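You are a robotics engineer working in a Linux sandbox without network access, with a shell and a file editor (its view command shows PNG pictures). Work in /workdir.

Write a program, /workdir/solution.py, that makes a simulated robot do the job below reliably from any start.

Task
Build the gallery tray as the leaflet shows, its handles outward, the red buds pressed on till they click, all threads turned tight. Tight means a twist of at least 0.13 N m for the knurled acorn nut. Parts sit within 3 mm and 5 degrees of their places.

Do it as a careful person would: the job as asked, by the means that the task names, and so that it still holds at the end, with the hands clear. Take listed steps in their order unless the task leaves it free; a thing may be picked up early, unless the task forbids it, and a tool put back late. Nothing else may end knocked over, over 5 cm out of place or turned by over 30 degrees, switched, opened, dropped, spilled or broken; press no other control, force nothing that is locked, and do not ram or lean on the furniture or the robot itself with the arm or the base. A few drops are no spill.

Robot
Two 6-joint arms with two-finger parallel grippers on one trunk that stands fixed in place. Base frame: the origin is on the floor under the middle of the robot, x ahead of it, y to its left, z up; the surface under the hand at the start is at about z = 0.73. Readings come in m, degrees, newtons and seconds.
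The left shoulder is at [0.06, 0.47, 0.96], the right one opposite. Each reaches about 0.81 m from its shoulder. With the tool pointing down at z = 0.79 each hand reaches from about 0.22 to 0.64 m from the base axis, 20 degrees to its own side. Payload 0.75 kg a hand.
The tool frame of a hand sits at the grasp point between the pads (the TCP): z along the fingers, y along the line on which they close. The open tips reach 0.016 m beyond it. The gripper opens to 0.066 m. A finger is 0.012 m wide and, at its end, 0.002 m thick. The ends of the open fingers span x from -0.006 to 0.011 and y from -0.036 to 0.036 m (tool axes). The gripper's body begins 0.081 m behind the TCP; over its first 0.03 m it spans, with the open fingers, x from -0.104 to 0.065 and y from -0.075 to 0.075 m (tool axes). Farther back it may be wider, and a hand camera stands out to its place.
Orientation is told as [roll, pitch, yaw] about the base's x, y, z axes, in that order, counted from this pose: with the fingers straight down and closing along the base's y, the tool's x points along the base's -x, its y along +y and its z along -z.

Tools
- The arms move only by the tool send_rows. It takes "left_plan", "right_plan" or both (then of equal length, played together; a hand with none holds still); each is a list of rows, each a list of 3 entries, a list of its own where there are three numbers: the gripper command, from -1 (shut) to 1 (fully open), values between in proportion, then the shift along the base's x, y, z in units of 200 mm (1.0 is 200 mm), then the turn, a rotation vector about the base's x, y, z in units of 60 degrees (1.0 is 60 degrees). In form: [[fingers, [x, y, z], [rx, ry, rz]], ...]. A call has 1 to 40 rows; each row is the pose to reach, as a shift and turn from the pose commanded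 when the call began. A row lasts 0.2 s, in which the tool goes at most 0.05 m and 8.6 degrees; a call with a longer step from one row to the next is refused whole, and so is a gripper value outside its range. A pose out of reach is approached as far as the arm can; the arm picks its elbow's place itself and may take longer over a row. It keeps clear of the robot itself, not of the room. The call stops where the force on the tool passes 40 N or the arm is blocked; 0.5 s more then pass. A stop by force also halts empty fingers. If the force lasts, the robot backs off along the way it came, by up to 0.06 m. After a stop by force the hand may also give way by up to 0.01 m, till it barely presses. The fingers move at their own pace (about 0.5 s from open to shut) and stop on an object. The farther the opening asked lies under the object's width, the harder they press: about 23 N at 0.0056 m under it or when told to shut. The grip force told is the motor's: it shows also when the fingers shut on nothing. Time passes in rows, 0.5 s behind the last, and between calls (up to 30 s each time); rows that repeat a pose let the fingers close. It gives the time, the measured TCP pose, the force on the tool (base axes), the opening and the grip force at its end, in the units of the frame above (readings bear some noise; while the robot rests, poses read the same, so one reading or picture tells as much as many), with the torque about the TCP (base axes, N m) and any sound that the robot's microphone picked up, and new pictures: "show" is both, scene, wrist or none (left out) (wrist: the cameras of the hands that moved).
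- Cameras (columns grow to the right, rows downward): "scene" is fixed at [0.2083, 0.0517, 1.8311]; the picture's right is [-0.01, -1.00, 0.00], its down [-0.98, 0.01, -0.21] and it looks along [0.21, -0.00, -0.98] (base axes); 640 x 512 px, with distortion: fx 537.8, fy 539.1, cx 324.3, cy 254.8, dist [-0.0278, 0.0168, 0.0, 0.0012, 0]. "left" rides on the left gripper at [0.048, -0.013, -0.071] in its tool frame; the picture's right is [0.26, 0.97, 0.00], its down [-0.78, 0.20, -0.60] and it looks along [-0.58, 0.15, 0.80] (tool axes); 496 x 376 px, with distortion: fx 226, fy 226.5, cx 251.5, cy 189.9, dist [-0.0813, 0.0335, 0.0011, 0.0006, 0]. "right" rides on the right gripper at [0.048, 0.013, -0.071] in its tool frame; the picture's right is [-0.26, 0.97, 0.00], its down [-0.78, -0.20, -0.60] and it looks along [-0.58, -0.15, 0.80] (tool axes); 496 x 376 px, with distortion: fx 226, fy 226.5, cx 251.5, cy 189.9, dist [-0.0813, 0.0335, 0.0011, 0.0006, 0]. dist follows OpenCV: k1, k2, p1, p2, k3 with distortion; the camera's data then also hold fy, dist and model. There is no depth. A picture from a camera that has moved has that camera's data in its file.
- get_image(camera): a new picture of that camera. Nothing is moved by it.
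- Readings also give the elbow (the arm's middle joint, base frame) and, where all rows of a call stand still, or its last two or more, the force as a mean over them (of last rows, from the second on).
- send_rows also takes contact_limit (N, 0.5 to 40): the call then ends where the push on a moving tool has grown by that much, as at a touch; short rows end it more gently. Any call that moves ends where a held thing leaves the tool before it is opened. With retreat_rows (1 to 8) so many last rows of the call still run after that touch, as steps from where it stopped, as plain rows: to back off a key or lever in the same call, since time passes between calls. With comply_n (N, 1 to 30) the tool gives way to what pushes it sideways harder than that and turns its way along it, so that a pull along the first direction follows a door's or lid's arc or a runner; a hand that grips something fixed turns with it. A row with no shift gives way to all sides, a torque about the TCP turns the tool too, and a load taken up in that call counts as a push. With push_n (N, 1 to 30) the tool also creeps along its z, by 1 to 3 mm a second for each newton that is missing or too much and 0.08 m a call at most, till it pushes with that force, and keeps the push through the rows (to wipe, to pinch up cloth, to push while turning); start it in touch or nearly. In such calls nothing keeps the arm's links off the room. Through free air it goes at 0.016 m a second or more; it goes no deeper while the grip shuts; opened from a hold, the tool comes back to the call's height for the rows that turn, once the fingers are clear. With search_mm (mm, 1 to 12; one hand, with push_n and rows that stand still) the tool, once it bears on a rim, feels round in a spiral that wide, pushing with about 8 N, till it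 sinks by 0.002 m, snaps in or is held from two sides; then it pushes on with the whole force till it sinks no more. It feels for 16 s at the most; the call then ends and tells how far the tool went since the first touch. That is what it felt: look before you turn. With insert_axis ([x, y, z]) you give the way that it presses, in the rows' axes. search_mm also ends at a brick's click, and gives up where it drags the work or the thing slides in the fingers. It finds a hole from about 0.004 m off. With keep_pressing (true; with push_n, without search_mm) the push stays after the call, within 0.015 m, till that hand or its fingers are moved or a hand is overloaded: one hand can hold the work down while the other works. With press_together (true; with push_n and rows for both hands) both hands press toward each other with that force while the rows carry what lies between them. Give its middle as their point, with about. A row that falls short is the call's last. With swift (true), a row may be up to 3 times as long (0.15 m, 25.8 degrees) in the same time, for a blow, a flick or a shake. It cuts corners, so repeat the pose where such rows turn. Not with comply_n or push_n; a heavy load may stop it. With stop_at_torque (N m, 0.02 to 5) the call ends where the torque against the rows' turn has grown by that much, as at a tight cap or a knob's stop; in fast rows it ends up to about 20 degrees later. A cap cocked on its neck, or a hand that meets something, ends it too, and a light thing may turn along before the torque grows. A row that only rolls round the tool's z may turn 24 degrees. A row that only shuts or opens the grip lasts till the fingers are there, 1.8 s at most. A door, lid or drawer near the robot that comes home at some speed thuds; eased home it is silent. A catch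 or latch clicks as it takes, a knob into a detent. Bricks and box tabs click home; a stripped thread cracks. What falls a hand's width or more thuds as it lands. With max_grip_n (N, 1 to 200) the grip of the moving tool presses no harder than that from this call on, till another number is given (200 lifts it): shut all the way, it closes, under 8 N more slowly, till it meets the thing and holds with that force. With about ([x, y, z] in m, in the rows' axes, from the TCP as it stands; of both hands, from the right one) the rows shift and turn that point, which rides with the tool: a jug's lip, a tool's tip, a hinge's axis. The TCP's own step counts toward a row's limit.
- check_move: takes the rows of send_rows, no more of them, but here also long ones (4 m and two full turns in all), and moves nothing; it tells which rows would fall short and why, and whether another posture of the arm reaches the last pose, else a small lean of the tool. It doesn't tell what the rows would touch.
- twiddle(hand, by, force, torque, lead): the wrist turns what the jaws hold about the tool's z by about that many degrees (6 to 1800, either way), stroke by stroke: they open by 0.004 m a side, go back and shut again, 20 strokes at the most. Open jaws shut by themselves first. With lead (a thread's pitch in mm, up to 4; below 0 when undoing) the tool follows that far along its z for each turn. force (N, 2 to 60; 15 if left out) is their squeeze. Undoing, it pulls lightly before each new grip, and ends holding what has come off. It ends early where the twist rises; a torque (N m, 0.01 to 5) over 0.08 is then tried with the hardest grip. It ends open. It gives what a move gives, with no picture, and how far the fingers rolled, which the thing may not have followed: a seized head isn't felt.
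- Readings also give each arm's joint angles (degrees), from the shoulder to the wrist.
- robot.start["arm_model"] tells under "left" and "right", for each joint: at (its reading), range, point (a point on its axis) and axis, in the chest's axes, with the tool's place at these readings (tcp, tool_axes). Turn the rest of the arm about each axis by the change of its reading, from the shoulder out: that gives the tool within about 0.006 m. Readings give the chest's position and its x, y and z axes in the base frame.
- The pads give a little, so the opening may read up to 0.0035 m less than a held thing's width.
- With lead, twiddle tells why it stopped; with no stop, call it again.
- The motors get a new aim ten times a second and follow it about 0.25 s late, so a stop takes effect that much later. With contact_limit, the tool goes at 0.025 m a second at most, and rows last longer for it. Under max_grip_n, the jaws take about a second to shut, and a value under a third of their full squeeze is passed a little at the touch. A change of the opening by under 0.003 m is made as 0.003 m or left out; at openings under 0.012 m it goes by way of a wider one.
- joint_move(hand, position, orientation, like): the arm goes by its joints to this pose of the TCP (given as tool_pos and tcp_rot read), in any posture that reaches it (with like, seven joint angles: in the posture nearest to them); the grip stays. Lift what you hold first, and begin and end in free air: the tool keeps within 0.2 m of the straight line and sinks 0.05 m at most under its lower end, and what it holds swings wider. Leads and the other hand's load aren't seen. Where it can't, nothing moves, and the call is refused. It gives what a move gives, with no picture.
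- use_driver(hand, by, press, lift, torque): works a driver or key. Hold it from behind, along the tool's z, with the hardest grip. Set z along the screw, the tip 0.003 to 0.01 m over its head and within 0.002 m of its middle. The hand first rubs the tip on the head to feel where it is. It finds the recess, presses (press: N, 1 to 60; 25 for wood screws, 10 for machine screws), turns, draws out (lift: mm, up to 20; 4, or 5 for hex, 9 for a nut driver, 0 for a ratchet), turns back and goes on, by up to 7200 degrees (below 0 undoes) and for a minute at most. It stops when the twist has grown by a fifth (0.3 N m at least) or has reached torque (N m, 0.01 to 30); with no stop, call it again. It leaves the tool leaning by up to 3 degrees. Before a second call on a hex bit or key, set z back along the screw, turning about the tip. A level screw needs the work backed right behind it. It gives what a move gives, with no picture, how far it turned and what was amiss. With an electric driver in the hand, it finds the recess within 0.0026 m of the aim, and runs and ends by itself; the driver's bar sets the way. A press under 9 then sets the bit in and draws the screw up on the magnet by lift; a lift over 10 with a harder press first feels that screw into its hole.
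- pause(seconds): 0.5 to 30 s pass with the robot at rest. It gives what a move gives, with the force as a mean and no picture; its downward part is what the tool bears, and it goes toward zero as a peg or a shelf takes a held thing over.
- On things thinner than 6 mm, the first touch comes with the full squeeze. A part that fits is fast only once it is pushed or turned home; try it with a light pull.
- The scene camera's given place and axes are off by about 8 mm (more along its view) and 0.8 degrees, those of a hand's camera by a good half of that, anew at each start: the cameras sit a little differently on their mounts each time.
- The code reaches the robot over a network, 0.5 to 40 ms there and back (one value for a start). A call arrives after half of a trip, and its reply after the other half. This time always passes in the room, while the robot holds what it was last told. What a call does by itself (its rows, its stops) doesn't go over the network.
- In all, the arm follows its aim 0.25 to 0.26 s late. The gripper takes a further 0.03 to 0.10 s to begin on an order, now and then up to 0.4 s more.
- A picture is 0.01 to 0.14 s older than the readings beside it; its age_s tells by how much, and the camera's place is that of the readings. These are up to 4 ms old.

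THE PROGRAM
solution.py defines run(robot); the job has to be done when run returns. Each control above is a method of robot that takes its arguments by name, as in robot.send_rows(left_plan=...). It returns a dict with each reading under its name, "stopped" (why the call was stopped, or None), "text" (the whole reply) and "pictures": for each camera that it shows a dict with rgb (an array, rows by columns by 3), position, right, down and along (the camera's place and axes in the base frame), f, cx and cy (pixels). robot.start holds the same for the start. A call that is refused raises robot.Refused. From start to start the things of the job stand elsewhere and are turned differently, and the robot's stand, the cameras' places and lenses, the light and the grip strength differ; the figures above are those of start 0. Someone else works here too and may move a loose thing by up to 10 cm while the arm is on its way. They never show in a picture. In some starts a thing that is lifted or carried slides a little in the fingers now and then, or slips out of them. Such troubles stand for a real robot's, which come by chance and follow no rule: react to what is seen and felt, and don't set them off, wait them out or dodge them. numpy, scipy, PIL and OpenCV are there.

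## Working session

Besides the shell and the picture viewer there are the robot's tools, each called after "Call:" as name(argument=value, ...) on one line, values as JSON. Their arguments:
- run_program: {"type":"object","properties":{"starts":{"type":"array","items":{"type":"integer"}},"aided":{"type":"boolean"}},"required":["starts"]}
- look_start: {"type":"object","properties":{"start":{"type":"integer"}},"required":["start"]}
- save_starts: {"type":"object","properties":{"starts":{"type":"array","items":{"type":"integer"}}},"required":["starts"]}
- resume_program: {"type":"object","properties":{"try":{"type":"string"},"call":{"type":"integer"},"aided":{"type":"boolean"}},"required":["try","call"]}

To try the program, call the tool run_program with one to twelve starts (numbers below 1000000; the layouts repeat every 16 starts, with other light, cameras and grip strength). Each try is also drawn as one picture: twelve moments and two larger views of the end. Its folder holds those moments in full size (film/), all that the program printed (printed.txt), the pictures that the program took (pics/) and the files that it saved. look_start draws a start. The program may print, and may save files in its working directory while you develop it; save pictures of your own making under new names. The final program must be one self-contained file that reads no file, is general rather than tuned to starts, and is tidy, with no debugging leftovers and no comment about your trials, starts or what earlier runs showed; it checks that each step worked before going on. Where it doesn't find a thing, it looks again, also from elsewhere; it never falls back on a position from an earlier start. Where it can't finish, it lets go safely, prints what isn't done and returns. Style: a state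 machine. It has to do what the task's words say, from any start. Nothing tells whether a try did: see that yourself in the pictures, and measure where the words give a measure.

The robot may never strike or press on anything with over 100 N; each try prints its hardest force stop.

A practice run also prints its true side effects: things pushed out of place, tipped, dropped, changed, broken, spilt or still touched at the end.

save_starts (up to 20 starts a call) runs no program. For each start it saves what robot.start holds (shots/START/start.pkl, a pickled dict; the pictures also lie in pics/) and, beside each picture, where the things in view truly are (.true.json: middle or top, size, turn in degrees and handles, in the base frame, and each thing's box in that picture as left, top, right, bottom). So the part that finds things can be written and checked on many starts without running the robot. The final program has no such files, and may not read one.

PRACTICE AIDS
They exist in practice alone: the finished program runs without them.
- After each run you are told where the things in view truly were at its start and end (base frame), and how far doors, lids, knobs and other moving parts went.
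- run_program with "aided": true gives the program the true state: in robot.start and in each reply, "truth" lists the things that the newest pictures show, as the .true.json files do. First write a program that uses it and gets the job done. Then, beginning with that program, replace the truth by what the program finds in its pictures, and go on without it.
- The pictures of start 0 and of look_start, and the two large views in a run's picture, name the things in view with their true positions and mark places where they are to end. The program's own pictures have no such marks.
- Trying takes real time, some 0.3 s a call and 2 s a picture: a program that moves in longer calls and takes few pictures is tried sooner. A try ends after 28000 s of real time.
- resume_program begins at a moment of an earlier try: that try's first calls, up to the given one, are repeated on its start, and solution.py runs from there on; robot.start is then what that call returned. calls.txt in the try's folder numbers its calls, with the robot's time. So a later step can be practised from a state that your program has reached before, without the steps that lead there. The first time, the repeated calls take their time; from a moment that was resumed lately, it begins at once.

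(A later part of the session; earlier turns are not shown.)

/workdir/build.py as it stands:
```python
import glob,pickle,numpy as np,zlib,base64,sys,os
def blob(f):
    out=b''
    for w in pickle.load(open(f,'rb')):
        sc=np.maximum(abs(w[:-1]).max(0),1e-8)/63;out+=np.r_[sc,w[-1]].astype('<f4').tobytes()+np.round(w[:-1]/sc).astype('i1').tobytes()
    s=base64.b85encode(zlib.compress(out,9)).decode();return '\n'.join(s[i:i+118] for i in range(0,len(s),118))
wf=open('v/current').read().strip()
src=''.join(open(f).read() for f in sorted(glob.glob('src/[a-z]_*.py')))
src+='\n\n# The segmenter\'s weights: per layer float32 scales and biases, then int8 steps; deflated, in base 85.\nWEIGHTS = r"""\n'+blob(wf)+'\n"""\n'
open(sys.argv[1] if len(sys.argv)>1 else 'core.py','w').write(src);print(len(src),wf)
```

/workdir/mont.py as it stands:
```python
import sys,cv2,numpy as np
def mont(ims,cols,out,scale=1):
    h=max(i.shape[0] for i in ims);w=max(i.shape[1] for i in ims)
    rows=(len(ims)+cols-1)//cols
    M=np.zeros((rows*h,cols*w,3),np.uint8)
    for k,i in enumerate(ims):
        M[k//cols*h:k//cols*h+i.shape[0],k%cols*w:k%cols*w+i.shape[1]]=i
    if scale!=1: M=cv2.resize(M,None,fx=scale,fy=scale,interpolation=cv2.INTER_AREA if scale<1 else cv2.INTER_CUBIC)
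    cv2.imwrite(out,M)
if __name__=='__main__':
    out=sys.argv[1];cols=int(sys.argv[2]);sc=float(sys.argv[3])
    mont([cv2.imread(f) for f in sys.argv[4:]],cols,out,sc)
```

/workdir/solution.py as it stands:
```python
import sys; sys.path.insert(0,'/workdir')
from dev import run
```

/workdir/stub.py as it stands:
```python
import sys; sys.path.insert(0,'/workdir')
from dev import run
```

```bash
cd /workdir; echo v/w3.pkl > v/current; python build.py; cp stub.py solution.py; echo '{"setbacks":12,"seconds":1700,"steps":0}' > cfg.json
(NEW=26 REP=1 nohup nice -n 19 python train.py v/w4.pkl 48 0.01 2 0.3 v/w3.pkl > v/w4.log 2>&1 &) ; (nohup sh -c 'sleep 120; for i in 1 2 3; do top -b -n 2 -d 10 | tail -n 40 | grep -A12 "^top" | tail -14; sleep 200; done' > v/top.log 2>&1 &)
```

```text
432669 v/w3.pkl
```

Call:
run_program(starts=[37,38,39,40,41,42], aided=true)

```text
start 37: the program ran to its end; ended at 1141 s after 754 calls; force stops 0; side effects: none; picture: runs/035_start37/film.png
truly, at the start (base frame, m): cast foot frame middle [0.585, 0.152, 0.774], turned 2.0 degrees; chased oblong plate middle [0.576, 0.4, 0.747], turned -94.0 degrees; baluster middle [0.386, 0.226, 0.755], turned -168.0 degrees; baluster middle [0.327, 0.109, 0.755], turned 95.0 degrees; baluster middle [0.366, 0.342, 0.755], turned -137.0 degrees; baluster middle [0.296, 0.159, 0.745], turned -111.0 degrees; baluster middle [0.421, 0.292, 0.755], turned -86.0 degrees; baluster middle [0.334, 0.388, 0.755], turned 134.0 degrees; gallery rail middle [0.54, -0.202, 0.751], turned -90.0 degrees; scroll handle middle [0.372, -0.315, 0.756], turned -44.0 degrees; scroll handle middle [0.325, 0.508, 0.756], turned 73.0 degrees; rosette middle [0.611, -0.04, 0.744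], turned 124.0 degrees; rosette middle [0.324, -0.045, 0.744], turned 159.0 degrees; knurled acorn nut middle [0.315, 0.058, 0.749], turned 5.0 degrees; knurled acorn nut middle [0.419, -0.169, 0.749], turned 39.0 degrees; knurled acorn nut middle [0.399, -0.112, 0.749], turned -126.0 degrees
truly, at the end (base frame, m): cast foot frame middle [0.57, 0.539, 0.774], turned -53.0 degrees; chased oblong plate middle [0.571, 0.538, 0.764], turned 127.0 degrees; baluster middle [0.539, 0.656, 0.771], turned 47.0 degrees; baluster middle [0.628, 0.582, 0.773], turned 78.0 degrees; baluster middle [0.512, 0.496, 0.778], turned 119.0 degrees; baluster middle [0.673, 0.476, 0.776], turned -166.0 degrees; baluster middle [0.601, 0.423, 0.779], turned 57.0 degrees; gallery rail middle [0.571, 0.54, 0.794], turned 127.0 degrees; scroll handle middle [0.648, 0.439, 0.818], turned -53.0 degrees; scroll handle middle [0.495, 0.643, 0.811], turned 127.0 degrees; rosette middle [0.37, 0.372, 0.744], turned -175.0 degrees; rosette middle [0.324, -0.045, 0.744], turned 159.0 degrees; knurled acorn nut middle [0.602, 0.424, 0.823], turned 61.0 degrees; knurled acorn nut middle [0.674, 0.478, 0.821], turned -78.0 degrees; knurled acorn nut middle [0.4, -0.114, 0.749], turned -68.0 degrees; knurled acorn nut middle [0.336, -0.166, 0.749], turned 73.0 degrees
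Setback in step "plate": stopped in row 3 (left hand): the held thing left the tool; the commanded pose is now the measured one.
  (call 110)
Setback in step "baluster": stopped in row 5 (left hand): the held thing left the tool; the commanded pose is now the measured one.
  (call 188)
Setback in step "rail": stopped in row 8 (right hand): the held thing left the tool; the commanded pose is now the measured one.
  (call 367)
Setback in step "rail": stopped in row 3 (right hand): the held thing left the tool; the commanded pose is now the measured one.
  (call 382)
Setback in step "rail": stopped in row 6 (left hand): the held thing left the tool; the commanded pose is now the measured one.
  (call 422)
Setback in step "handle": the fingers did not close on the handle.
  (call 469)
Setback in step "handle": stopped in row 6 (left hand): the held thing left the tool; the commanded pose is now the measured one.
  (call 484)
Setback in step "nut": the nut is not on its stud.
  (call 630)
Setback in step "nut": stopped in row 13 (left hand): the held thing left the tool; the commanded pose is now the measured one.
  (call 708)
Setback in step "nut": the nut is not on its stud.
  (call 718)
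Setback in step "draw": the fingers did not close on the plate.
  (call 736)
Setback in step "draw": the fingers did not close on the plate.
  (call 752)
HALT setbacks
state draw calls 754 sim 1141s real 2844s cpu 74s setbacks 12

start 38: the program ran to its end; ended at 1424 s after 869 calls; force stops 1, the hardest at 40 N; side effects: none; picture: runs/035_start38/film.png
truly, at the start (base frame, m): cast foot frame middle [0.54, 0.045, 0.779], turned -90.0 degrees; chased oblong plate middle [0.585, 0.34, 0.747], turned -96.0 degrees; baluster middle [0.431, 0.169, 0.755], turned -75.0 degrees; baluster middle [0.325, 0.02, 0.755], turned 102.0 degrees; baluster middle [0.418, 0.48, 0.755], turned -27.0 degrees; baluster middle [0.346, 0.155, 0.755], turned 82.0 degrees; baluster middle [0.344, 0.207, 0.755], turned -179.0 degrees; baluster middle [0.451, 0.334, 0.755], turned -46.0 degrees; gallery rail middle [0.54, -0.252, 0.751], turned -90.0 degrees; scroll handle middle [0.389, -0.335, 0.756], turned -54.0 degrees; scroll handle middle [0.351, 0.328, 0.756], turned -145.0 degrees; rosette middle [0.403, -0.09, 0.744], turned -90.0 degrees; rosette middle [0.305, 0.19, 0.741], turned 36.0 degrees; knurled acorn nut middle [0.273, -0.121, 0.739], turned 109.0 degrees; knurled acorn nut middle [0.425, -0.2, 0.749], turned 140.0 degrees; knurled acorn nut middle [0.295, -0.157, 0.739], turned -178.0 degrees
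truly, at the end (base frame, m): cast foot frame middle [0.457, 0.311, 0.779], turned -73.0 degrees; chased oblong plate middle [0.456, 0.312, 0.769], turned -73.0 degrees; baluster middle [0.467, 0.431, 0.78], turned -83.0 degrees; baluster middle [0.381, 0.405, 0.78], turned -10.0 degrees; baluster middle [0.388, 0.29, 0.78], turned -144.0 degrees; baluster middle [0.527, 0.332, 0.78], turned -62.0 degrees; gallery rail middle [0.457, 0.311, 0.799], turned 107.0 degrees; scroll handle middle [0.42, 0.433, 0.819], turned 107.0 degrees; scroll handle middle [0.495, 0.189, 0.819], turned -73.0 degrees; rosette middle [0.332, 0.261, 0.744], turned -34.0 degrees; rosette middle [0.304, 0.19, 0.74], turned 28.0 degrees; knurled acorn nut middle [0.273, -0.121, 0.739], turned 109.0 degrees; knurled acorn nut middle [0.447, 0.191, 0.825], turned 137.0 degrees; knurled acorn nut middle [0.381, 0.405, 0.822], turned -125.0 degrees; knurled acorn nut middle [0.533, 0.217, 0.822], turned 171.0 degrees; enamel bud middle [0.334, 0.197, 0.75], turned -63.0 degrees
Setback in step "make_room": the baluster is not where it was.
  (call 49)
Setback in step "nut": the nut has turned in the fingers.
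  (call 535)
Setback in step "nut": the nut has turned in the fingers.
  (call 564)
Setback in step "nut": stopped in row 8 (left hand): the held thing left the tool; the commanded pose is now the measured one.
  (call 627)
Setback in step "nut": stopped in row 1 (left hand): the force on the tool passed its limit at 40 N (the readings are from after the stop); the commanded pose is now the measured one.
  (call 634)
Setback in step "nut": the nut is not on its stud.
  (call 643)
Setback in step "nut": the nut is not where it was.
  (call 658)
Setback in step "nut": the nut is not where it was.
  (call 783)
Setback in step "nut": the nut is not where it was.
  (call 801)
Setback in step "nut": the nut is not where it was.
  (call 823)
Setback in step "nut": the nut is not where it was.
  (call 845)
Setback in step "nut": the nut is not where it was.
  (call 867)
HALT setbacks
state nut calls 869 sim 1424s real 3310s cpu 92s setbacks 12

start 39: the program ran to its end; ended at 741 s after 418 calls; force stops 0; side effects: gt baluster3 on the floor; gt baluster5 on the floor; picture: runs/035_start39/film.png
truly, at the start (base frame, m): cast foot frame middle [0.59, 0.045, 0.779], turned -90.0 degrees; chased oblong plate middle [0.59, 0.338, 0.747], turned -90.0 degrees; baluster middle [0.453, 0.175, 0.755], turned -90.0 degrees; baluster middle [0.362, 0.093, 0.755], turned -64.0 degrees; baluster middle [0.363, 0.283, 0.755], turned -147.0 degrees; baluster middle [0.331, 0.241, 0.738], turned -82.0 degrees; baluster middle [0.401, 0.168, 0.755], turned 3.0 degrees; baluster middle [0.337, 0.321, 0.738], turned 91.0 degrees; gallery rail middle [0.59, -0.252, 0.751], turned -90.0 degrees; scroll handle middle [0.412, -0.39, 0.756], turned -56.0 degrees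; scroll handle middle [0.437, 0.449, 0.756], turned 179.0 degrees; rosette middle [0.468, -0.077, 0.744], turned -60.0 degrees; rosette middle [0.355, -0.02, 0.741], turned 13.0 degrees; knurled acorn nut middle [0.391, 0.023, 0.749], turned -171.0 degrees; knurled acorn nut middle [0.436, -0.247, 0.749], turned 172.0 degrees; knurled acorn nut middle [0.473, -0.167, 0.749], turned -59.0 degrees
truly, at the end (base frame, m): cast foot frame middle [0.503, 0.336, 0.779], turned -90.0 degrees; chased oblong plate middle [0.502, 0.337, 0.769], turned -90.0 degrees; baluster middle [0.431, 0.337, 0.78], turned -50.0 degrees; baluster middle [0.549, 0.224, 0.78], turned -52.0 degrees; baluster middle [0.459, 0.449, 0.78], turned -113.0 degrees; baluster middle [0.414, 0.538, 0.008], turned 80.0 degrees; baluster middle [0.459, 0.224, 0.78], turned 17.0 degrees; baluster middle [0.145, 0.201, 0.008], turned 127.0 degrees; gallery rail middle [0.59, -0.252, 0.751], turned -90.0 degrees; scroll handle middle [0.412, -0.39, 0.756], turned -56.0 degrees; scroll handle middle [0.361, 0.384, 0.756], turned 180.0 degrees; rosette middle [0.325, 0.058, 0.734], turned -14.0 degrees; rosette middle [0.355, -0.02, 0.741], turned 13.0 degrees; knurled acorn nut middle [0.391, 0.026, 0.749], turned 99.0 degrees; knurled acorn nut middle [0.436, -0.244, 0.749], turned 83.0 degrees; knurled acorn nut middle [0.47, -0.168, 0.749], turned -148.0 degrees
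Setback in step "baluster": the baluster is not where it was.
  (call 284)
Setback in step "baluster": the baluster is not where it was.
  (call 304)
Giving up: no loose baluster is to be found.
  (call 415)
Not done: 2 x baluster, 1 x rail, 2 x handle, 4 x nut, 2 x rosette, 2 x bud
state baluster calls 418 sim 741s real 1266s cpu 50s setbacks 3

start 40: the program ran to its end; ended at 461 s after 304 calls; force stops 1, the hardest at 40 N; side effects: none; picture: runs/035_start40/film.png
truly, at the start (base frame, m): cast foot frame middle [0.54, 0.045, 0.779], turned -90.0 degrees; chased oblong plate middle [0.569, 0.425, 0.747], turned -76.0 degrees; baluster middle [0.378, 0.169, 0.755], turned 20.0 degrees; baluster middle [0.281, 0.261, 0.738], turned -95.0 degrees; baluster middle [0.387, 0.309, 0.755], turned 134.0 degrees; baluster middle [0.327, 0.095, 0.755], turned 153.0 degrees; baluster middle [0.356, 0.206, 0.755], turned 127.0 degrees; baluster middle [0.301, 0.311, 0.745], turned 87.0 degrees; gallery rail middle [0.54, -0.252, 0.751], turned -90.0 degrees; scroll handle middle [0.348, -0.326, 0.756], turned -144.0 degrees; scroll handle middle [0.359, 0.365, 0.756], turned 95.0 degrees; rosette middle [0.403, -0.09, 0.744], turned -90.0 degrees; rosette middle [0.306, -0.139, 0.741], turned -33.0 degrees; knurled acorn nut middle [0.315, -0.017, 0.749], turned 42.0 degrees; knurled acorn nut middle [0.392, -0.229, 0.749], turned 60.0 degrees; knurled acorn nut middle [0.276, -0.028, 0.739], turned -49.0 degrees
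truly, at the end (base frame, m): cast foot frame middle [0.486, 0.331, 0.779], turned -93.0 degrees; chased oblong plate middle [0.485, 0.332, 0.769], turned -93.0 degrees; baluster middle [0.434, 0.222, 0.78], turned 23.0 degrees; baluster middle [0.281, 0.261, 0.738], turned -95.0 degrees; baluster middle [0.385, 0.311, 0.756], turned 143.0 degrees; baluster middle [0.525, 0.216, 0.78], turned -176.0 degrees; baluster middle [0.447, 0.446, 0.78], turned 132.0 degrees; gallery rail middle [0.54, -0.252, 0.751], turned -90.0 degrees; scroll handle middle [0.348, -0.326, 0.756], turned -144.0 degrees; scroll handle middle [0.353, 0.404, 0.756], turned -180.0 degrees; rosette middle [0.403, -0.09, 0.744], turned -90.0 degrees; rosette middle [0.306, -0.139, 0.741], turned -32.0 degrees; knurled acorn nut middle [0.314, -0.013, 0.749], turned 108.0 degrees; knurled acorn nut middle [0.395, -0.231, 0.749], turned -28.0 degrees; knurled acorn nut middle [0.276, -0.028, 0.739], turned -49.0 degrees; knurled acorn nut middle [0.336, -0.239, 0.749], turned 17.0 degrees
Setback in step "plate": stopped in row 1 (left hand): the force on the tool passed its limit at 40 N (the readings are from after the stop); the commanded pose is now the measured one.
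  (call 83)
Setback in step "baluster": the baluster is not where it was.
  (call 282)
Setback in step "baluster": there is no way to take the baluster.
  (call 284)
Setback in step "baluster": there is no way to take the baluster.
  (call 286)
Setback in step "baluster": there is no way to take the baluster.
  (call 288)
Setback in step "baluster": there is no way to take the baluster.
  (call 290)
Setback in step "baluster": there is no way to take the baluster.
  (call 292)
Setback in step "baluster": there is no way to take the baluster.
  (call 294)
Setback in step "baluster": there is no way to take the baluster.
  (call 296)
Setback in step "baluster": there is no way to take the baluster.
  (call 298)
Setback in step "baluster": there is no way to take the baluster.
  (call 300)
Setback in step "baluster": there is no way to take the baluster.
  (call 302)
HALT setbacks
state baluster calls 304 sim 461s real 985s cpu 41s setbacks 12

start 41: the program ran to its end; ended at 1069 s after 685 calls; force stops 3, the hardest at 77 N; side effects: none; picture: runs/035_start41/film.png
truly, at the start (base frame, m): cast foot frame middle [0.545, 0.053, 0.779], turned -89.0 degrees; chased oblong plate middle [0.572, 0.346, 0.747], turned 100.0 degrees; baluster middle [0.407, 0.181, 0.755], turned -89.0 degrees; baluster middle [0.406, 0.236, 0.755], turned -89.0 degrees; baluster middle [0.397, 0.355, 0.755], turned 16.0 degrees; baluster middle [0.295, 0.039, 0.738], turned -89.0 degrees; baluster middle [0.304, 0.205, 0.745], turned 66.0 degrees; baluster middle [0.392, 0.286, 0.755], turned 58.0 degrees; gallery rail middle [0.548, -0.244, 0.751], turned -89.0 degrees; scroll handle middle [0.399, -0.333, 0.756], turned 80.0 degrees; scroll handle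 middle [0.359, 0.461, 0.756], turned -109.0 degrees; rosette middle [0.41, -0.084, 0.744], turned -89.0 degrees; rosette middle [0.322, -0.019, 0.744], turned -65.0 degrees; knurled acorn nut middle [0.297, 0.118, 0.739], turned 135.0 degrees; knurled acorn nut middle [0.394, -0.22, 0.749], turned 169.0 degrees; knurled acorn nut middle [0.32, 0.149, 0.749], turned 77.0 degrees
truly, at the end (base frame, m): cast foot frame middle [0.513, 0.343, 0.779], turned -91.0 degrees; chased oblong plate middle [0.512, 0.344, 0.769], turned 89.0 degrees; baluster middle [0.466, 0.231, 0.78], turned -81.0 degrees; baluster middle [0.47, 0.456, 0.78], turned 124.0 degrees; baluster middle [0.441, 0.344, 0.78], turned 73.0 degrees; gallery rail middle [0.513, 0.344, 0.799], turned -91.0 degrees; scroll handle middle [0.516, 0.471, 0.819], turned 89.0 degrees; rosette middle [0.355, 0.285, 0.744], turned -96.0 degrees; rosette middle [0.322, -0.019, 0.744], turned -65.0 degrees; knurled acorn nut middle [0.348, 0.094, 0.752], turned 101.0 degrees; knurled acorn nut middle [0.394, -0.223, 0.749], turned 108.0 degrees; enamel bud middle [0.401, 0.006, 0.748], turned -65.0 degrees; enamel bud middle [0.33, -0.177, 0.748], turned -48.0 degrees
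Setback in step "rail": the bud is not where it was.
  (call 276)
Setback in step "rail": stopped in row 4 (right hand): the held thing left the tool; the commanded pose is now the measured one.
  (call 289)
Setback in step "rail": stopped in row 4 (right hand): the held thing left the tool; the commanded pose is now the measured one.
  (call 305)
Setback in step "rail": stopped in row 4 (right hand): the held thing left the tool; the commanded pose is now the measured one.
  (call 320)
Setback in step "nut": the fingers did not close on the nut.
  (call 561)
Setback in step "nut": the fingers did not close on the nut.
  (call 577)
Setback in step "nut": the fingers did not close on the nut.
  (call 603)
Setback in step "nut": the fingers did not close on the nut.
  (call 619)
Setback in step "nut": stopped in row 25 (left hand): the held thing left the tool; the commanded pose is now the measured one.
  (call 648)
Setback in step "nut": the fingers did not close on the nut.
  (call 665)
Setback while freeing the hands: the arm fell short of its aim.
Setback while freeing the hands: the arm fell short of its aim.
Setback while freeing the hands: stopped in row 2 (right hand): the force on the tool passed its limit at 40 N (the readings are from after the stop); the commanded pose is now the measured one.
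Setback in step "nut": the arm fell short of its aim.
  (call 672)
Setback while freeing the hands: the arm fell short of its aim.
Setback while freeing the hands: stopped in row 2 (right hand): the force on the tool passed its limit at 50 N (the readings are from after the stop); the commanded pose is now the measured one.
Setback while freeing the hands: the arm fell short of its aim.
Setback in step "nut": stopped in row 3 (right hand): the force on the tool passed its limit at 77 N (the readings are from after the stop) (hand on the robot's body); the commanded pose is now the measured one.
  (call 679)
Setback while freeing the hands: the arm fell short of its aim.
Setback while freeing the hands: the arm fell short of its aim.
Setback while freeing the hands: the arm fell short of its aim.
HALT setbacks
state nut calls 685 sim 1069s real 2414s cpu 82s setbacks 12

start 42: the program ran to its end; ended at 550 s after 343 calls; force stops 0; side effects: none; picture: runs/035_start42/film.png
truly, at the start (base frame, m): cast foot frame middle [0.578, 0.019, 0.774], turned 166.0 degrees; chased oblong plate middle [0.54, 0.338, 0.747], turned -90.0 degrees; baluster middle [0.419, 0.181, 0.755], turned -161.0 degrees; baluster middle [0.287, 0.27, 0.738], turned 90.0 degrees; baluster middle [0.372, 0.481, 0.755], turned 121.0 degrees; baluster middle [0.312, 0.202, 0.755], turned 135.0 degrees; baluster middle [0.328, 0.109, 0.755], turned 10.0 degrees; baluster middle [0.34, 0.324, 0.755], turned -168.0 degrees; gallery rail middle [0.54, -0.252, 0.751], turned -90.0 degrees; scroll handle middle [0.361, -0.366, 0.756], turned 149.0 degrees; scroll handle middle [0.372, 0.396, 0.756], turned 90.0 degrees; rosette middle [0.403, -0.09, 0.744], turned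 -90.0 degrees; rosette middle [0.289, 0.161, 0.734], turned -37.0 degrees; knurled acorn nut middle [0.352, -0.15, 0.749], turned -135.0 degrees; knurled acorn nut middle [0.407, -0.246, 0.749], turned -96.0 degrees; knurled acorn nut middle [0.344, 0.05, 0.749], turned 179.0 degrees
truly, at the end (base frame, m): cast foot frame middle [0.512, 0.331, 0.779], turned -91.0 degrees; chased oblong plate middle [0.511, 0.332, 0.769], turned -91.0 degrees; baluster middle [0.44, 0.334, 0.78], turned -145.0 degrees; baluster middle [0.287, 0.27, 0.738], turned 90.0 degrees; baluster middle [0.47, 0.445, 0.78], turned 98.0 degrees; baluster middle [0.559, 0.443, 0.78], turned -162.0 degrees; baluster middle [0.555, 0.218, 0.78], turned 10.0 degrees; baluster middle [0.464, 0.221, 0.78], turned 160.0 degrees; gallery rail middle [0.54, -0.252, 0.751], turned -90.0 degrees; scroll handle middle [0.361, -0.365, 0.756], turned 149.0 degrees; scroll handle middle [0.333, 0.425, 0.756], turned -150.0 degrees; rosette middle [0.403, -0.09, 0.744], turned -90.0 degrees; rosette middle [0.289, 0.161, 0.734], turned -37.0 degrees; knurled acorn nut middle [0.354, -0.152, 0.749], turned -54.0 degrees; knurled acorn nut middle [0.41, -0.247, 0.749], turned -18.0 degrees; knurled acorn nut middle [0.344, 0.048, 0.749], turned -93.0 degrees
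Setback in step "make_room": the frame slipped out of the fingers.
  (call 119)
Setback in step "baluster": there is no way to take the baluster.
  (call 321)
Setback in step "baluster": there is no way to take the baluster.
  (call 323)
Setback in step "baluster": there is no way to take the baluster.
  (call 325)
Setback in step "baluster": there is no way to take the baluster.
  (call 327)
Setback in step "baluster": there is no way to take the baluster.
  (call 329)
Setback in step "baluster": there is no way to take the baluster.
  (call 331)
Setback in step "baluster": there is no way to take the baluster.
  (call 333)
Setback in step "baluster": there is no way to take the baluster.
  (call 335)
Setback in step "baluster": there is no way to take the baluster.
  (call 337)
Setback in step "baluster": there is no way to take the baluster.
  (call 339)
Setback in step "baluster": there is no way to take the baluster.
  (call 341)
HALT setbacks
state baluster calls 343 sim 550s real 1140s cpu 47s setbacks 12
```

```bash
cd /workdir; cat v/top.log | cut -c1-110 | head -30; tail -2 v/w4.log; (nohup python l5.py runs/035_start37 runs/035_start38 runs/035_start39 runs/035_start40 runs/035_start41 runs/035_start42 > v/l5.log 2>&1 &); cat tt; cat sv.py | cut -c1-220; cat l5.py | cut -c1-250
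```

```text
12343 0.95 [0.3718 0.8622]
done 13076
#!/bin/bash
./trc runs/$1 $2 $3 ${4:-150} | grep -v " find \|free_h\|let_go\| pick \|go r\| search" | sed 's/  */ /g; s/\[ /[/g; s/ q \[.*//; s/; the commanded.*//'
"""sv.py run n... : snapshots with the believed outlines, and the CNN's labels"""
from dev import *
import mont,glob,types
PAL=np.array([[0,0,0],[60,60,60],[0,90,0],[255,220,150],[160,120,60],[255,0,255],[120,40,40],[255,140,0],[255,255,0],[150,150,0],[180,220,255],[70,100,160],[0,200,200],[0,0,255],[255,255,255],[255,170,200],[150,70,120],[
_r={}
def load(f):
    d=pickle.load(open(f,'rb'));v=object.__new__(View);v.focal,v.centre,v.lens,v.size=d['focal'],d['centre'],d['lens'],np.array([496,376]);v.R=np.eye(3);k=tuple(v.focal)
    if k not in _r:
        if len(_r)>4: _r.clear()
        y,x=np.mgrid[:376,:496];_r[k]=v.rays(np.c_[x.ravel(),y.ravel()])
    v.all=_r[k];v.R,v.eye=d['R'],d['eye'];v.rgb=cv2.imread(f[:-3]+'png')[...,::-1].copy();v.d=d;v.T=[(t['kind'],t['R'],t['p']) for t in d['things']];return v
def edges(rgb,L,s=1):
    im=cv2.resize(rgb,None,fx=s,fy=s,interpolation=cv2.INTER_CUBIC);L=cv2.resize(L,None,fx=s,fy=s,interpolation=0);e=np.zeros(L.shape,bool);e[1:]|=L[1:]!=L[:-1];e[:,1:]|=L[:,1:]!=L[:,:-1]
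    im[e]=(im[e]*.4+np.array([0,255,255])*.6).astype('u1');return im
if __name__=='__main__':
    run=sys.argv[1];mode=os.environ.get('M','oc');ims=[];seg=Segmenter();z=int(os.environ.get('Z',1))
    for n in sys.argv[2:]:
        r,n=n.split(':') if ':' in n else (run,n)
        v=load(f'runs/{r}/snap/{int(n):04d}.pkl');L=cast(v.T,v.eye,v.all@v.R.T)[1].reshape(376,496).astype('u1')
        for m in mode:
            im=edges(v.rgb,L,z) if m=='o' else cv2.resize(v.rgb,None,fx=z,fy=z,interpolation=cv2.INTER_CUBIC) if m=='r' else PAL[cv2.resize(seg(v.rgb),None,fx=2*z,fy=2*z).argmax(2)]
            if 'C' in os.environ: a,b,c,d=[int(x)*z for x in os.environ['C'].split(',')];im=im[b:d,a:c]
            im=im[...,::-1].copy();cv2.putText(im,n,(3,14),0,.5,(255,255,255));ims.append(im)
    mont.mont(ims,int(os.environ.get('W',4 if len(mode)==2 else 3)),'v/m.png')
"""l5.py run... : label the snapshots of runs -> ds/"""
import os;os.environ['OMP_NUM_THREADS']=os.environ['OPENBLAS_NUM_THREADS']='1'
from l4 import *
import core,types
cv2.setNumThreads(0)
KIND={'cast foot frame':'frame','chased oblong plate':'plate','baluster':'baluster','gallery rail':'rail','scroll handle':'handle','rosette':'rosette','knurled acorn nut':'nut','enamel bud':'bud'}
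MID={k:(core.CLOUDS[k].min(0)+core.CLOUDS[k].max(0))/2 for k in core.COUNT}
def mid(t): return t['p']+t['R']@MID[t['kind']]
def cam(f,d,he):
    c=object.__new__(g0.Cam);c.R,c.c,c.f,c.pp,c.d=d['R'].copy(),d['eye'].copy(),d['focal'],d['centre'],d['lens'];c.rgb=cv2.imread(f[:-3]+'png')[...,::-1].copy()
    c.he,c.name=he,d['side'];c.st={c.name+'_opening':d['opening']};c.fm=fmask(c);return c
def rigid(c,T,idx,Ls,sp,sr,pivot,extra=None):
    """move T[idx] together; returns T, score"""
    T=list(T);x0=np.zeros(6);pr=np.r_[[1/sp]*3,[1/sr]*3]**2;score=0
    for Lw in Ls:
        S=[(Pl@T[i][1].T+T[i][2],n) for i,Pl,n,k,K in samples(M,c,T,idx,c.fm if extra is None else extra) if len(Pl)]
        if sum(len(s[0]) for s in S)<8: return T,0
        Pw,n=(np.concatenate(a) for a in zip(*S));off,w=match(c,Pw,n,Lw);g=grad(c,Pw,n);J=np.c_[g,np.cross(Pw-pivot,g)];x=np.zeros(6)
        for _ in range(3): ww=w/(1+((off-J@x)/(.3*Lw))**2);x=np.linalg.solve(J.T@(J*ww[:,None])*.5+np.diag(pr),J.T@(ww*off)*.5-pr*x0)
        x0+=x;score=np.mean(w*(abs(off-J@x)<.7))
        for i in idx: k,R,p=T[i];T[i]=(k,turn(x[3:])@R,pivot+turn(x[3:])@(p-pivot)+x[:3])
    return T,score
def blob(c,centre,r):
    ray=(allrays(c)@c.R.T);to=centre-c.c;along=ray@to;return ((to@to-along**2<r*r)&(along>0)).reshape(376,496)
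def other_arm(c,side,joints,errors,opening):
    h=object.__new__(core.Hand);h.sign=-1 if side=='left' else 1;h.shoulder=np.array([.06,-h.sign*.47,.96]);h.joints,h.errors=joints,errors
    R,p=h.pose();pl=h.chain(joints+errors[:6])[3];out=np.zeros((376,496),'u1');inn=out.copy()
    def hull(m,P):
        Q=(P-c.c)@c.R;ok=(Q[:,2]>.03)&(np.hypot(Q[:,0],Q[:,1])<2.2*Q[:,2])
        if ok.sum()>2: cv2.fillConvexPoly(m,cv2.convexHull(c.pc(Q[ok]).astype('i4')),1)
    def box(lo,hi): return np.array([(x,y,z) for x in np.linspace(lo[0],hi[0],4) for y in np.linspace(lo[1],hi[1],4) for z in np.linspace(lo[2],hi[2],3)])*MM@R.T+p
    ball=unit(np.random.default_rng(0).normal(size=(40,3)));w=opening*500
    hull(out,box((-110,-80,-170),(95,80,-50)));hull(inn,box((-25,-35,-160),(25,35,-90)))
    for s in(1,-1):
        hull(out,np.r_[box((-6,s*(w-4),10),(14,s*(w+8),20)),box((-34,s*(w-4),-85),(36,s*(w+40),-30))])
    for a,b in zip([pl[0],pl[2],pl[4]],[pl[2],pl[4],pl[5]]):
        for t in np.linspace(0,1,6)[:-1]: seg=np.r_[a+(b-a)*t+0*ball,a+(b-a)*(t+.2)+0*ball];hull(out,seg+np.r_[ball,ball]*.075);hull(inn,seg+np.r_[ball,ball]*.015)
    return out>0,inn>0
def label_run(run,only=None):
    fs=sorted(glob.glob(f'runs/{run}/snap/*.pkl'));D=[pickle.load(open(f,'rb')) for f in fs];he={d['side']:d['he'] for d in D};err={d['side']:d['errors'] for d in D}
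    rows=pickle.load(open(f'runs/{run}/rows.pkl','rb')) if os.path.exists(f'runs/{run}/rows.pkl') else [];n=0;out=[]
    pool=[(d['n'],t) for d in D for t in d['things'] if t['kind'] in MID and t['parent'] not in('left','right') and (t['parent'] or t['fit'] and t['fit'][2] and t['fit'][0]>.6)]
    for j,(f,d) in enumerate(zip(fs,D)):
        name=f'{run}_{d["n"]}'
        if only and d['n'] not in only or not only and os.path.exists(f'ds/{name}.npy') or not d['truth']: continue
        c=cam(f,d,he[d['side']]);cur=[dict(t) for t in d['things'] if t['kind'] in MID];Ob=[dict(d['things'][0],ok=True)];blobs=[];boxes=[]
        for u in d['truth']:
            k=KIND.get(u['name']);ce=np.array(u['centre'])
            if not k: continue
            t=min((t for t in cur if t['kind']==k and 'ok' not in t),key=lambda t:norm(mid(t)-ce),default=None)
            if t and norm(mid(t)-ce)<(.012 if t['parent'] in he else .006): t['ok']=True;Ob.append(t);continue
            P=[(abs(m-d['n']),i) for i,(m,t) in enumerate(pool) if t['kind']==k and norm(mid(t)-ce)<.0045 and min(abs(core.tilt_of(t['R'])/DEG-x) for x in(u['tilt'],180-u['tilt']))<8 and (k in core.RADIUS or abs((core.heading(t['R'][:,0])/DEG-u['yaw'
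            if P: Ob.append(dict(pool[min(P)[1]][1],ok=True,fit=None))
            elif k in core.RADIUS or k=='handle': blobs.append((ce,.021 if k!='handle' else .068))
            else: blobs.append((ce,.175))
        for t in cur:
            if 'ok' in t: continue
            unlisted=t['kind'] in('bud','nut');t['ok']=unlisted and bool(t['parent'] or t['fit'] and t['fit'][0]>.5)
            if unlisted or not any(o['kind']==t['kind'] and norm(mid(o)-mid(t))<(.02 if t['kind'] in core.RADIUS else .1) for o in Ob): Ob.append(t)
        for m,t in pool:
            if t['kind'] in('bud','nut') and t['parent']!='frame' and m>d['n']-60 and not any(norm(mid(o)-mid(t))<.012 for o in Ob[1:]) and not any(norm(b[0]-mid(t))<.006 for b in blobs): blobs.append((mid(t),.016))
        prep(c);T=[(t['kind'],t['R'],t['p']) for t in Ob]+fing(c);held=[i for i,t in enumerate(Ob) if t['parent'] in he];fixed=[i for i in range(len(Ob)) if i not in held and Ob[i]['ok']]
        oth='right' if d['side']=='left' else 'left';r=[x for x in rows if x[0]<d['n']]
        arm=other_arm(c,oth,np.delete(r[-1][2][oth+'_joint angles'],2)*DEG,err.get(oth,np.zeros(15)),r[-1][2][oth+'_opening']) if r else None
        fm=c.fm.copy()
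        if arm: fm[arm[0]&(c.rgb.max(2)<110)]=1
        pivot=c.c+c.R[:,2]*.15;T,s0=rigid(c,T,fixed,(4,3,2),.0015,.008,pivot,fm)
        if s0<.25 and not held and not only: drop(c);continue
        tray=[i for i in fixed if Ob[i]['parent']=='frame' or Ob[i]['kind']=='frame']
        if len(tray)>1: T,_=rigid(c,T,tray,(3,2),.001,.006,T[tray[0]][2],fm)
        for i in held:
            starts=[T[i]];k=Ob[i]['kind']
            if Ob[i]['parent']==d['side']:
                for e in D[max(j-3,0):j+4]:
                    starts+=[(k,d['R']@e['R'].T@t['R'],d['eye']+d['R']@e['R'].T@(t['p']-e['eye'])) for t in e['things'] if e is not d and e['side']==d['side'] and t['id']==Ob[i]['id'] and t['parent']==d['side'] and t['fit'] and t['fit'][2]]
            pv=T[-1][2]+T[-1][1][:,2]*.012 if Ob[i]['parent']==d['side'] else mid(Ob[i]);C=[rigid(c,T[:i]+[s]+T[i+1:],[i],(4,3,2,1.5),.001,.04 if k in core.RADIUS else .015,pv,fm) for s in starts[:4]];T=max(C,key=lambda x:x[1])[0]
        keep=c.fm;c.fm=fm;T,q=tight(M,c,T,range(len(Ob)));c.fm=keep
        lim={'mat':.3,'plate':.3,'frame':.35,'baluster':.38,'rail':.42};good_tray=sum(q[i][0]*q[i][1] for i in tray if i in q)>.45*sum(q[i][1] for i in tray if i in q)>25
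        bad=[i for i,o in enumerate(Ob) if not o['ok'] or q.get(i,(1,0))[0]<lim.get(o['kind'],.45)*(.5 if i in tray and good_tray else 1)]
        L,W=finish(M,c,T,len(Ob),bad);own=(L==FINGER)
        rd=cv2.erode((red(c)&(c.rgb[...,0]>2*c.rgb[...,1].astype(int))&(L==MAT)).astype('u1'),np.ones((3,3)));L[(cv2.dilate(rd,np.ones((9,9)))>0)&~own&(L!=BUD_SIDE)]=255
        for ce,r in blobs: L[blob(c,ce,r)&~own]=255
        if arm:
            dark=cv2.erode(((c.rgb.max(2)<125)&(c.rgb.max(2).astype(int)-c.rgb.min(2)<14)).astype('u1'),np.ones((5,5)))>0
            L[arm[0]&~own]=255;L[arm[1]|arm[0]&dark&(W<0)]=FINGER
        out.append((name,c,L,' '.join(f'{Ob[i]["kind"][:4]}{"*"*(i in held)}:{q.get(i,(0,))[0]:.2f}' for i in range(len(Ob)) if i in q and(i in bad or i in held))))
        if not only: store(name,c,L);out=[];n+=1
    return out or n
if __name__=='__main__':
    if sys.argv[1]=='show':
        import mont,sv;ims=[]
        for a in sys.argv[2:]:
            run,ns=a.split(':')
            for name,c,L,txt in label_run(run,[int(x) for x in ns.split(',')]):
                im=sv.edges(c.rgb,L);im[L==255]=(im[L==255]*.6+np.array([100,0,100])).astype('u1');im=im[...,::-1].copy();cv2.putText(im,name[9:]+' '+txt,(3,14),0,.4,(255,255,255));ims.append(im)
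        mont.mont(ims,4,'v/m.png')
    else:
        for run in sys.argv[1:]: t=time.time();print(run,label_run(run),round(time.time()-t),flush=True)
```

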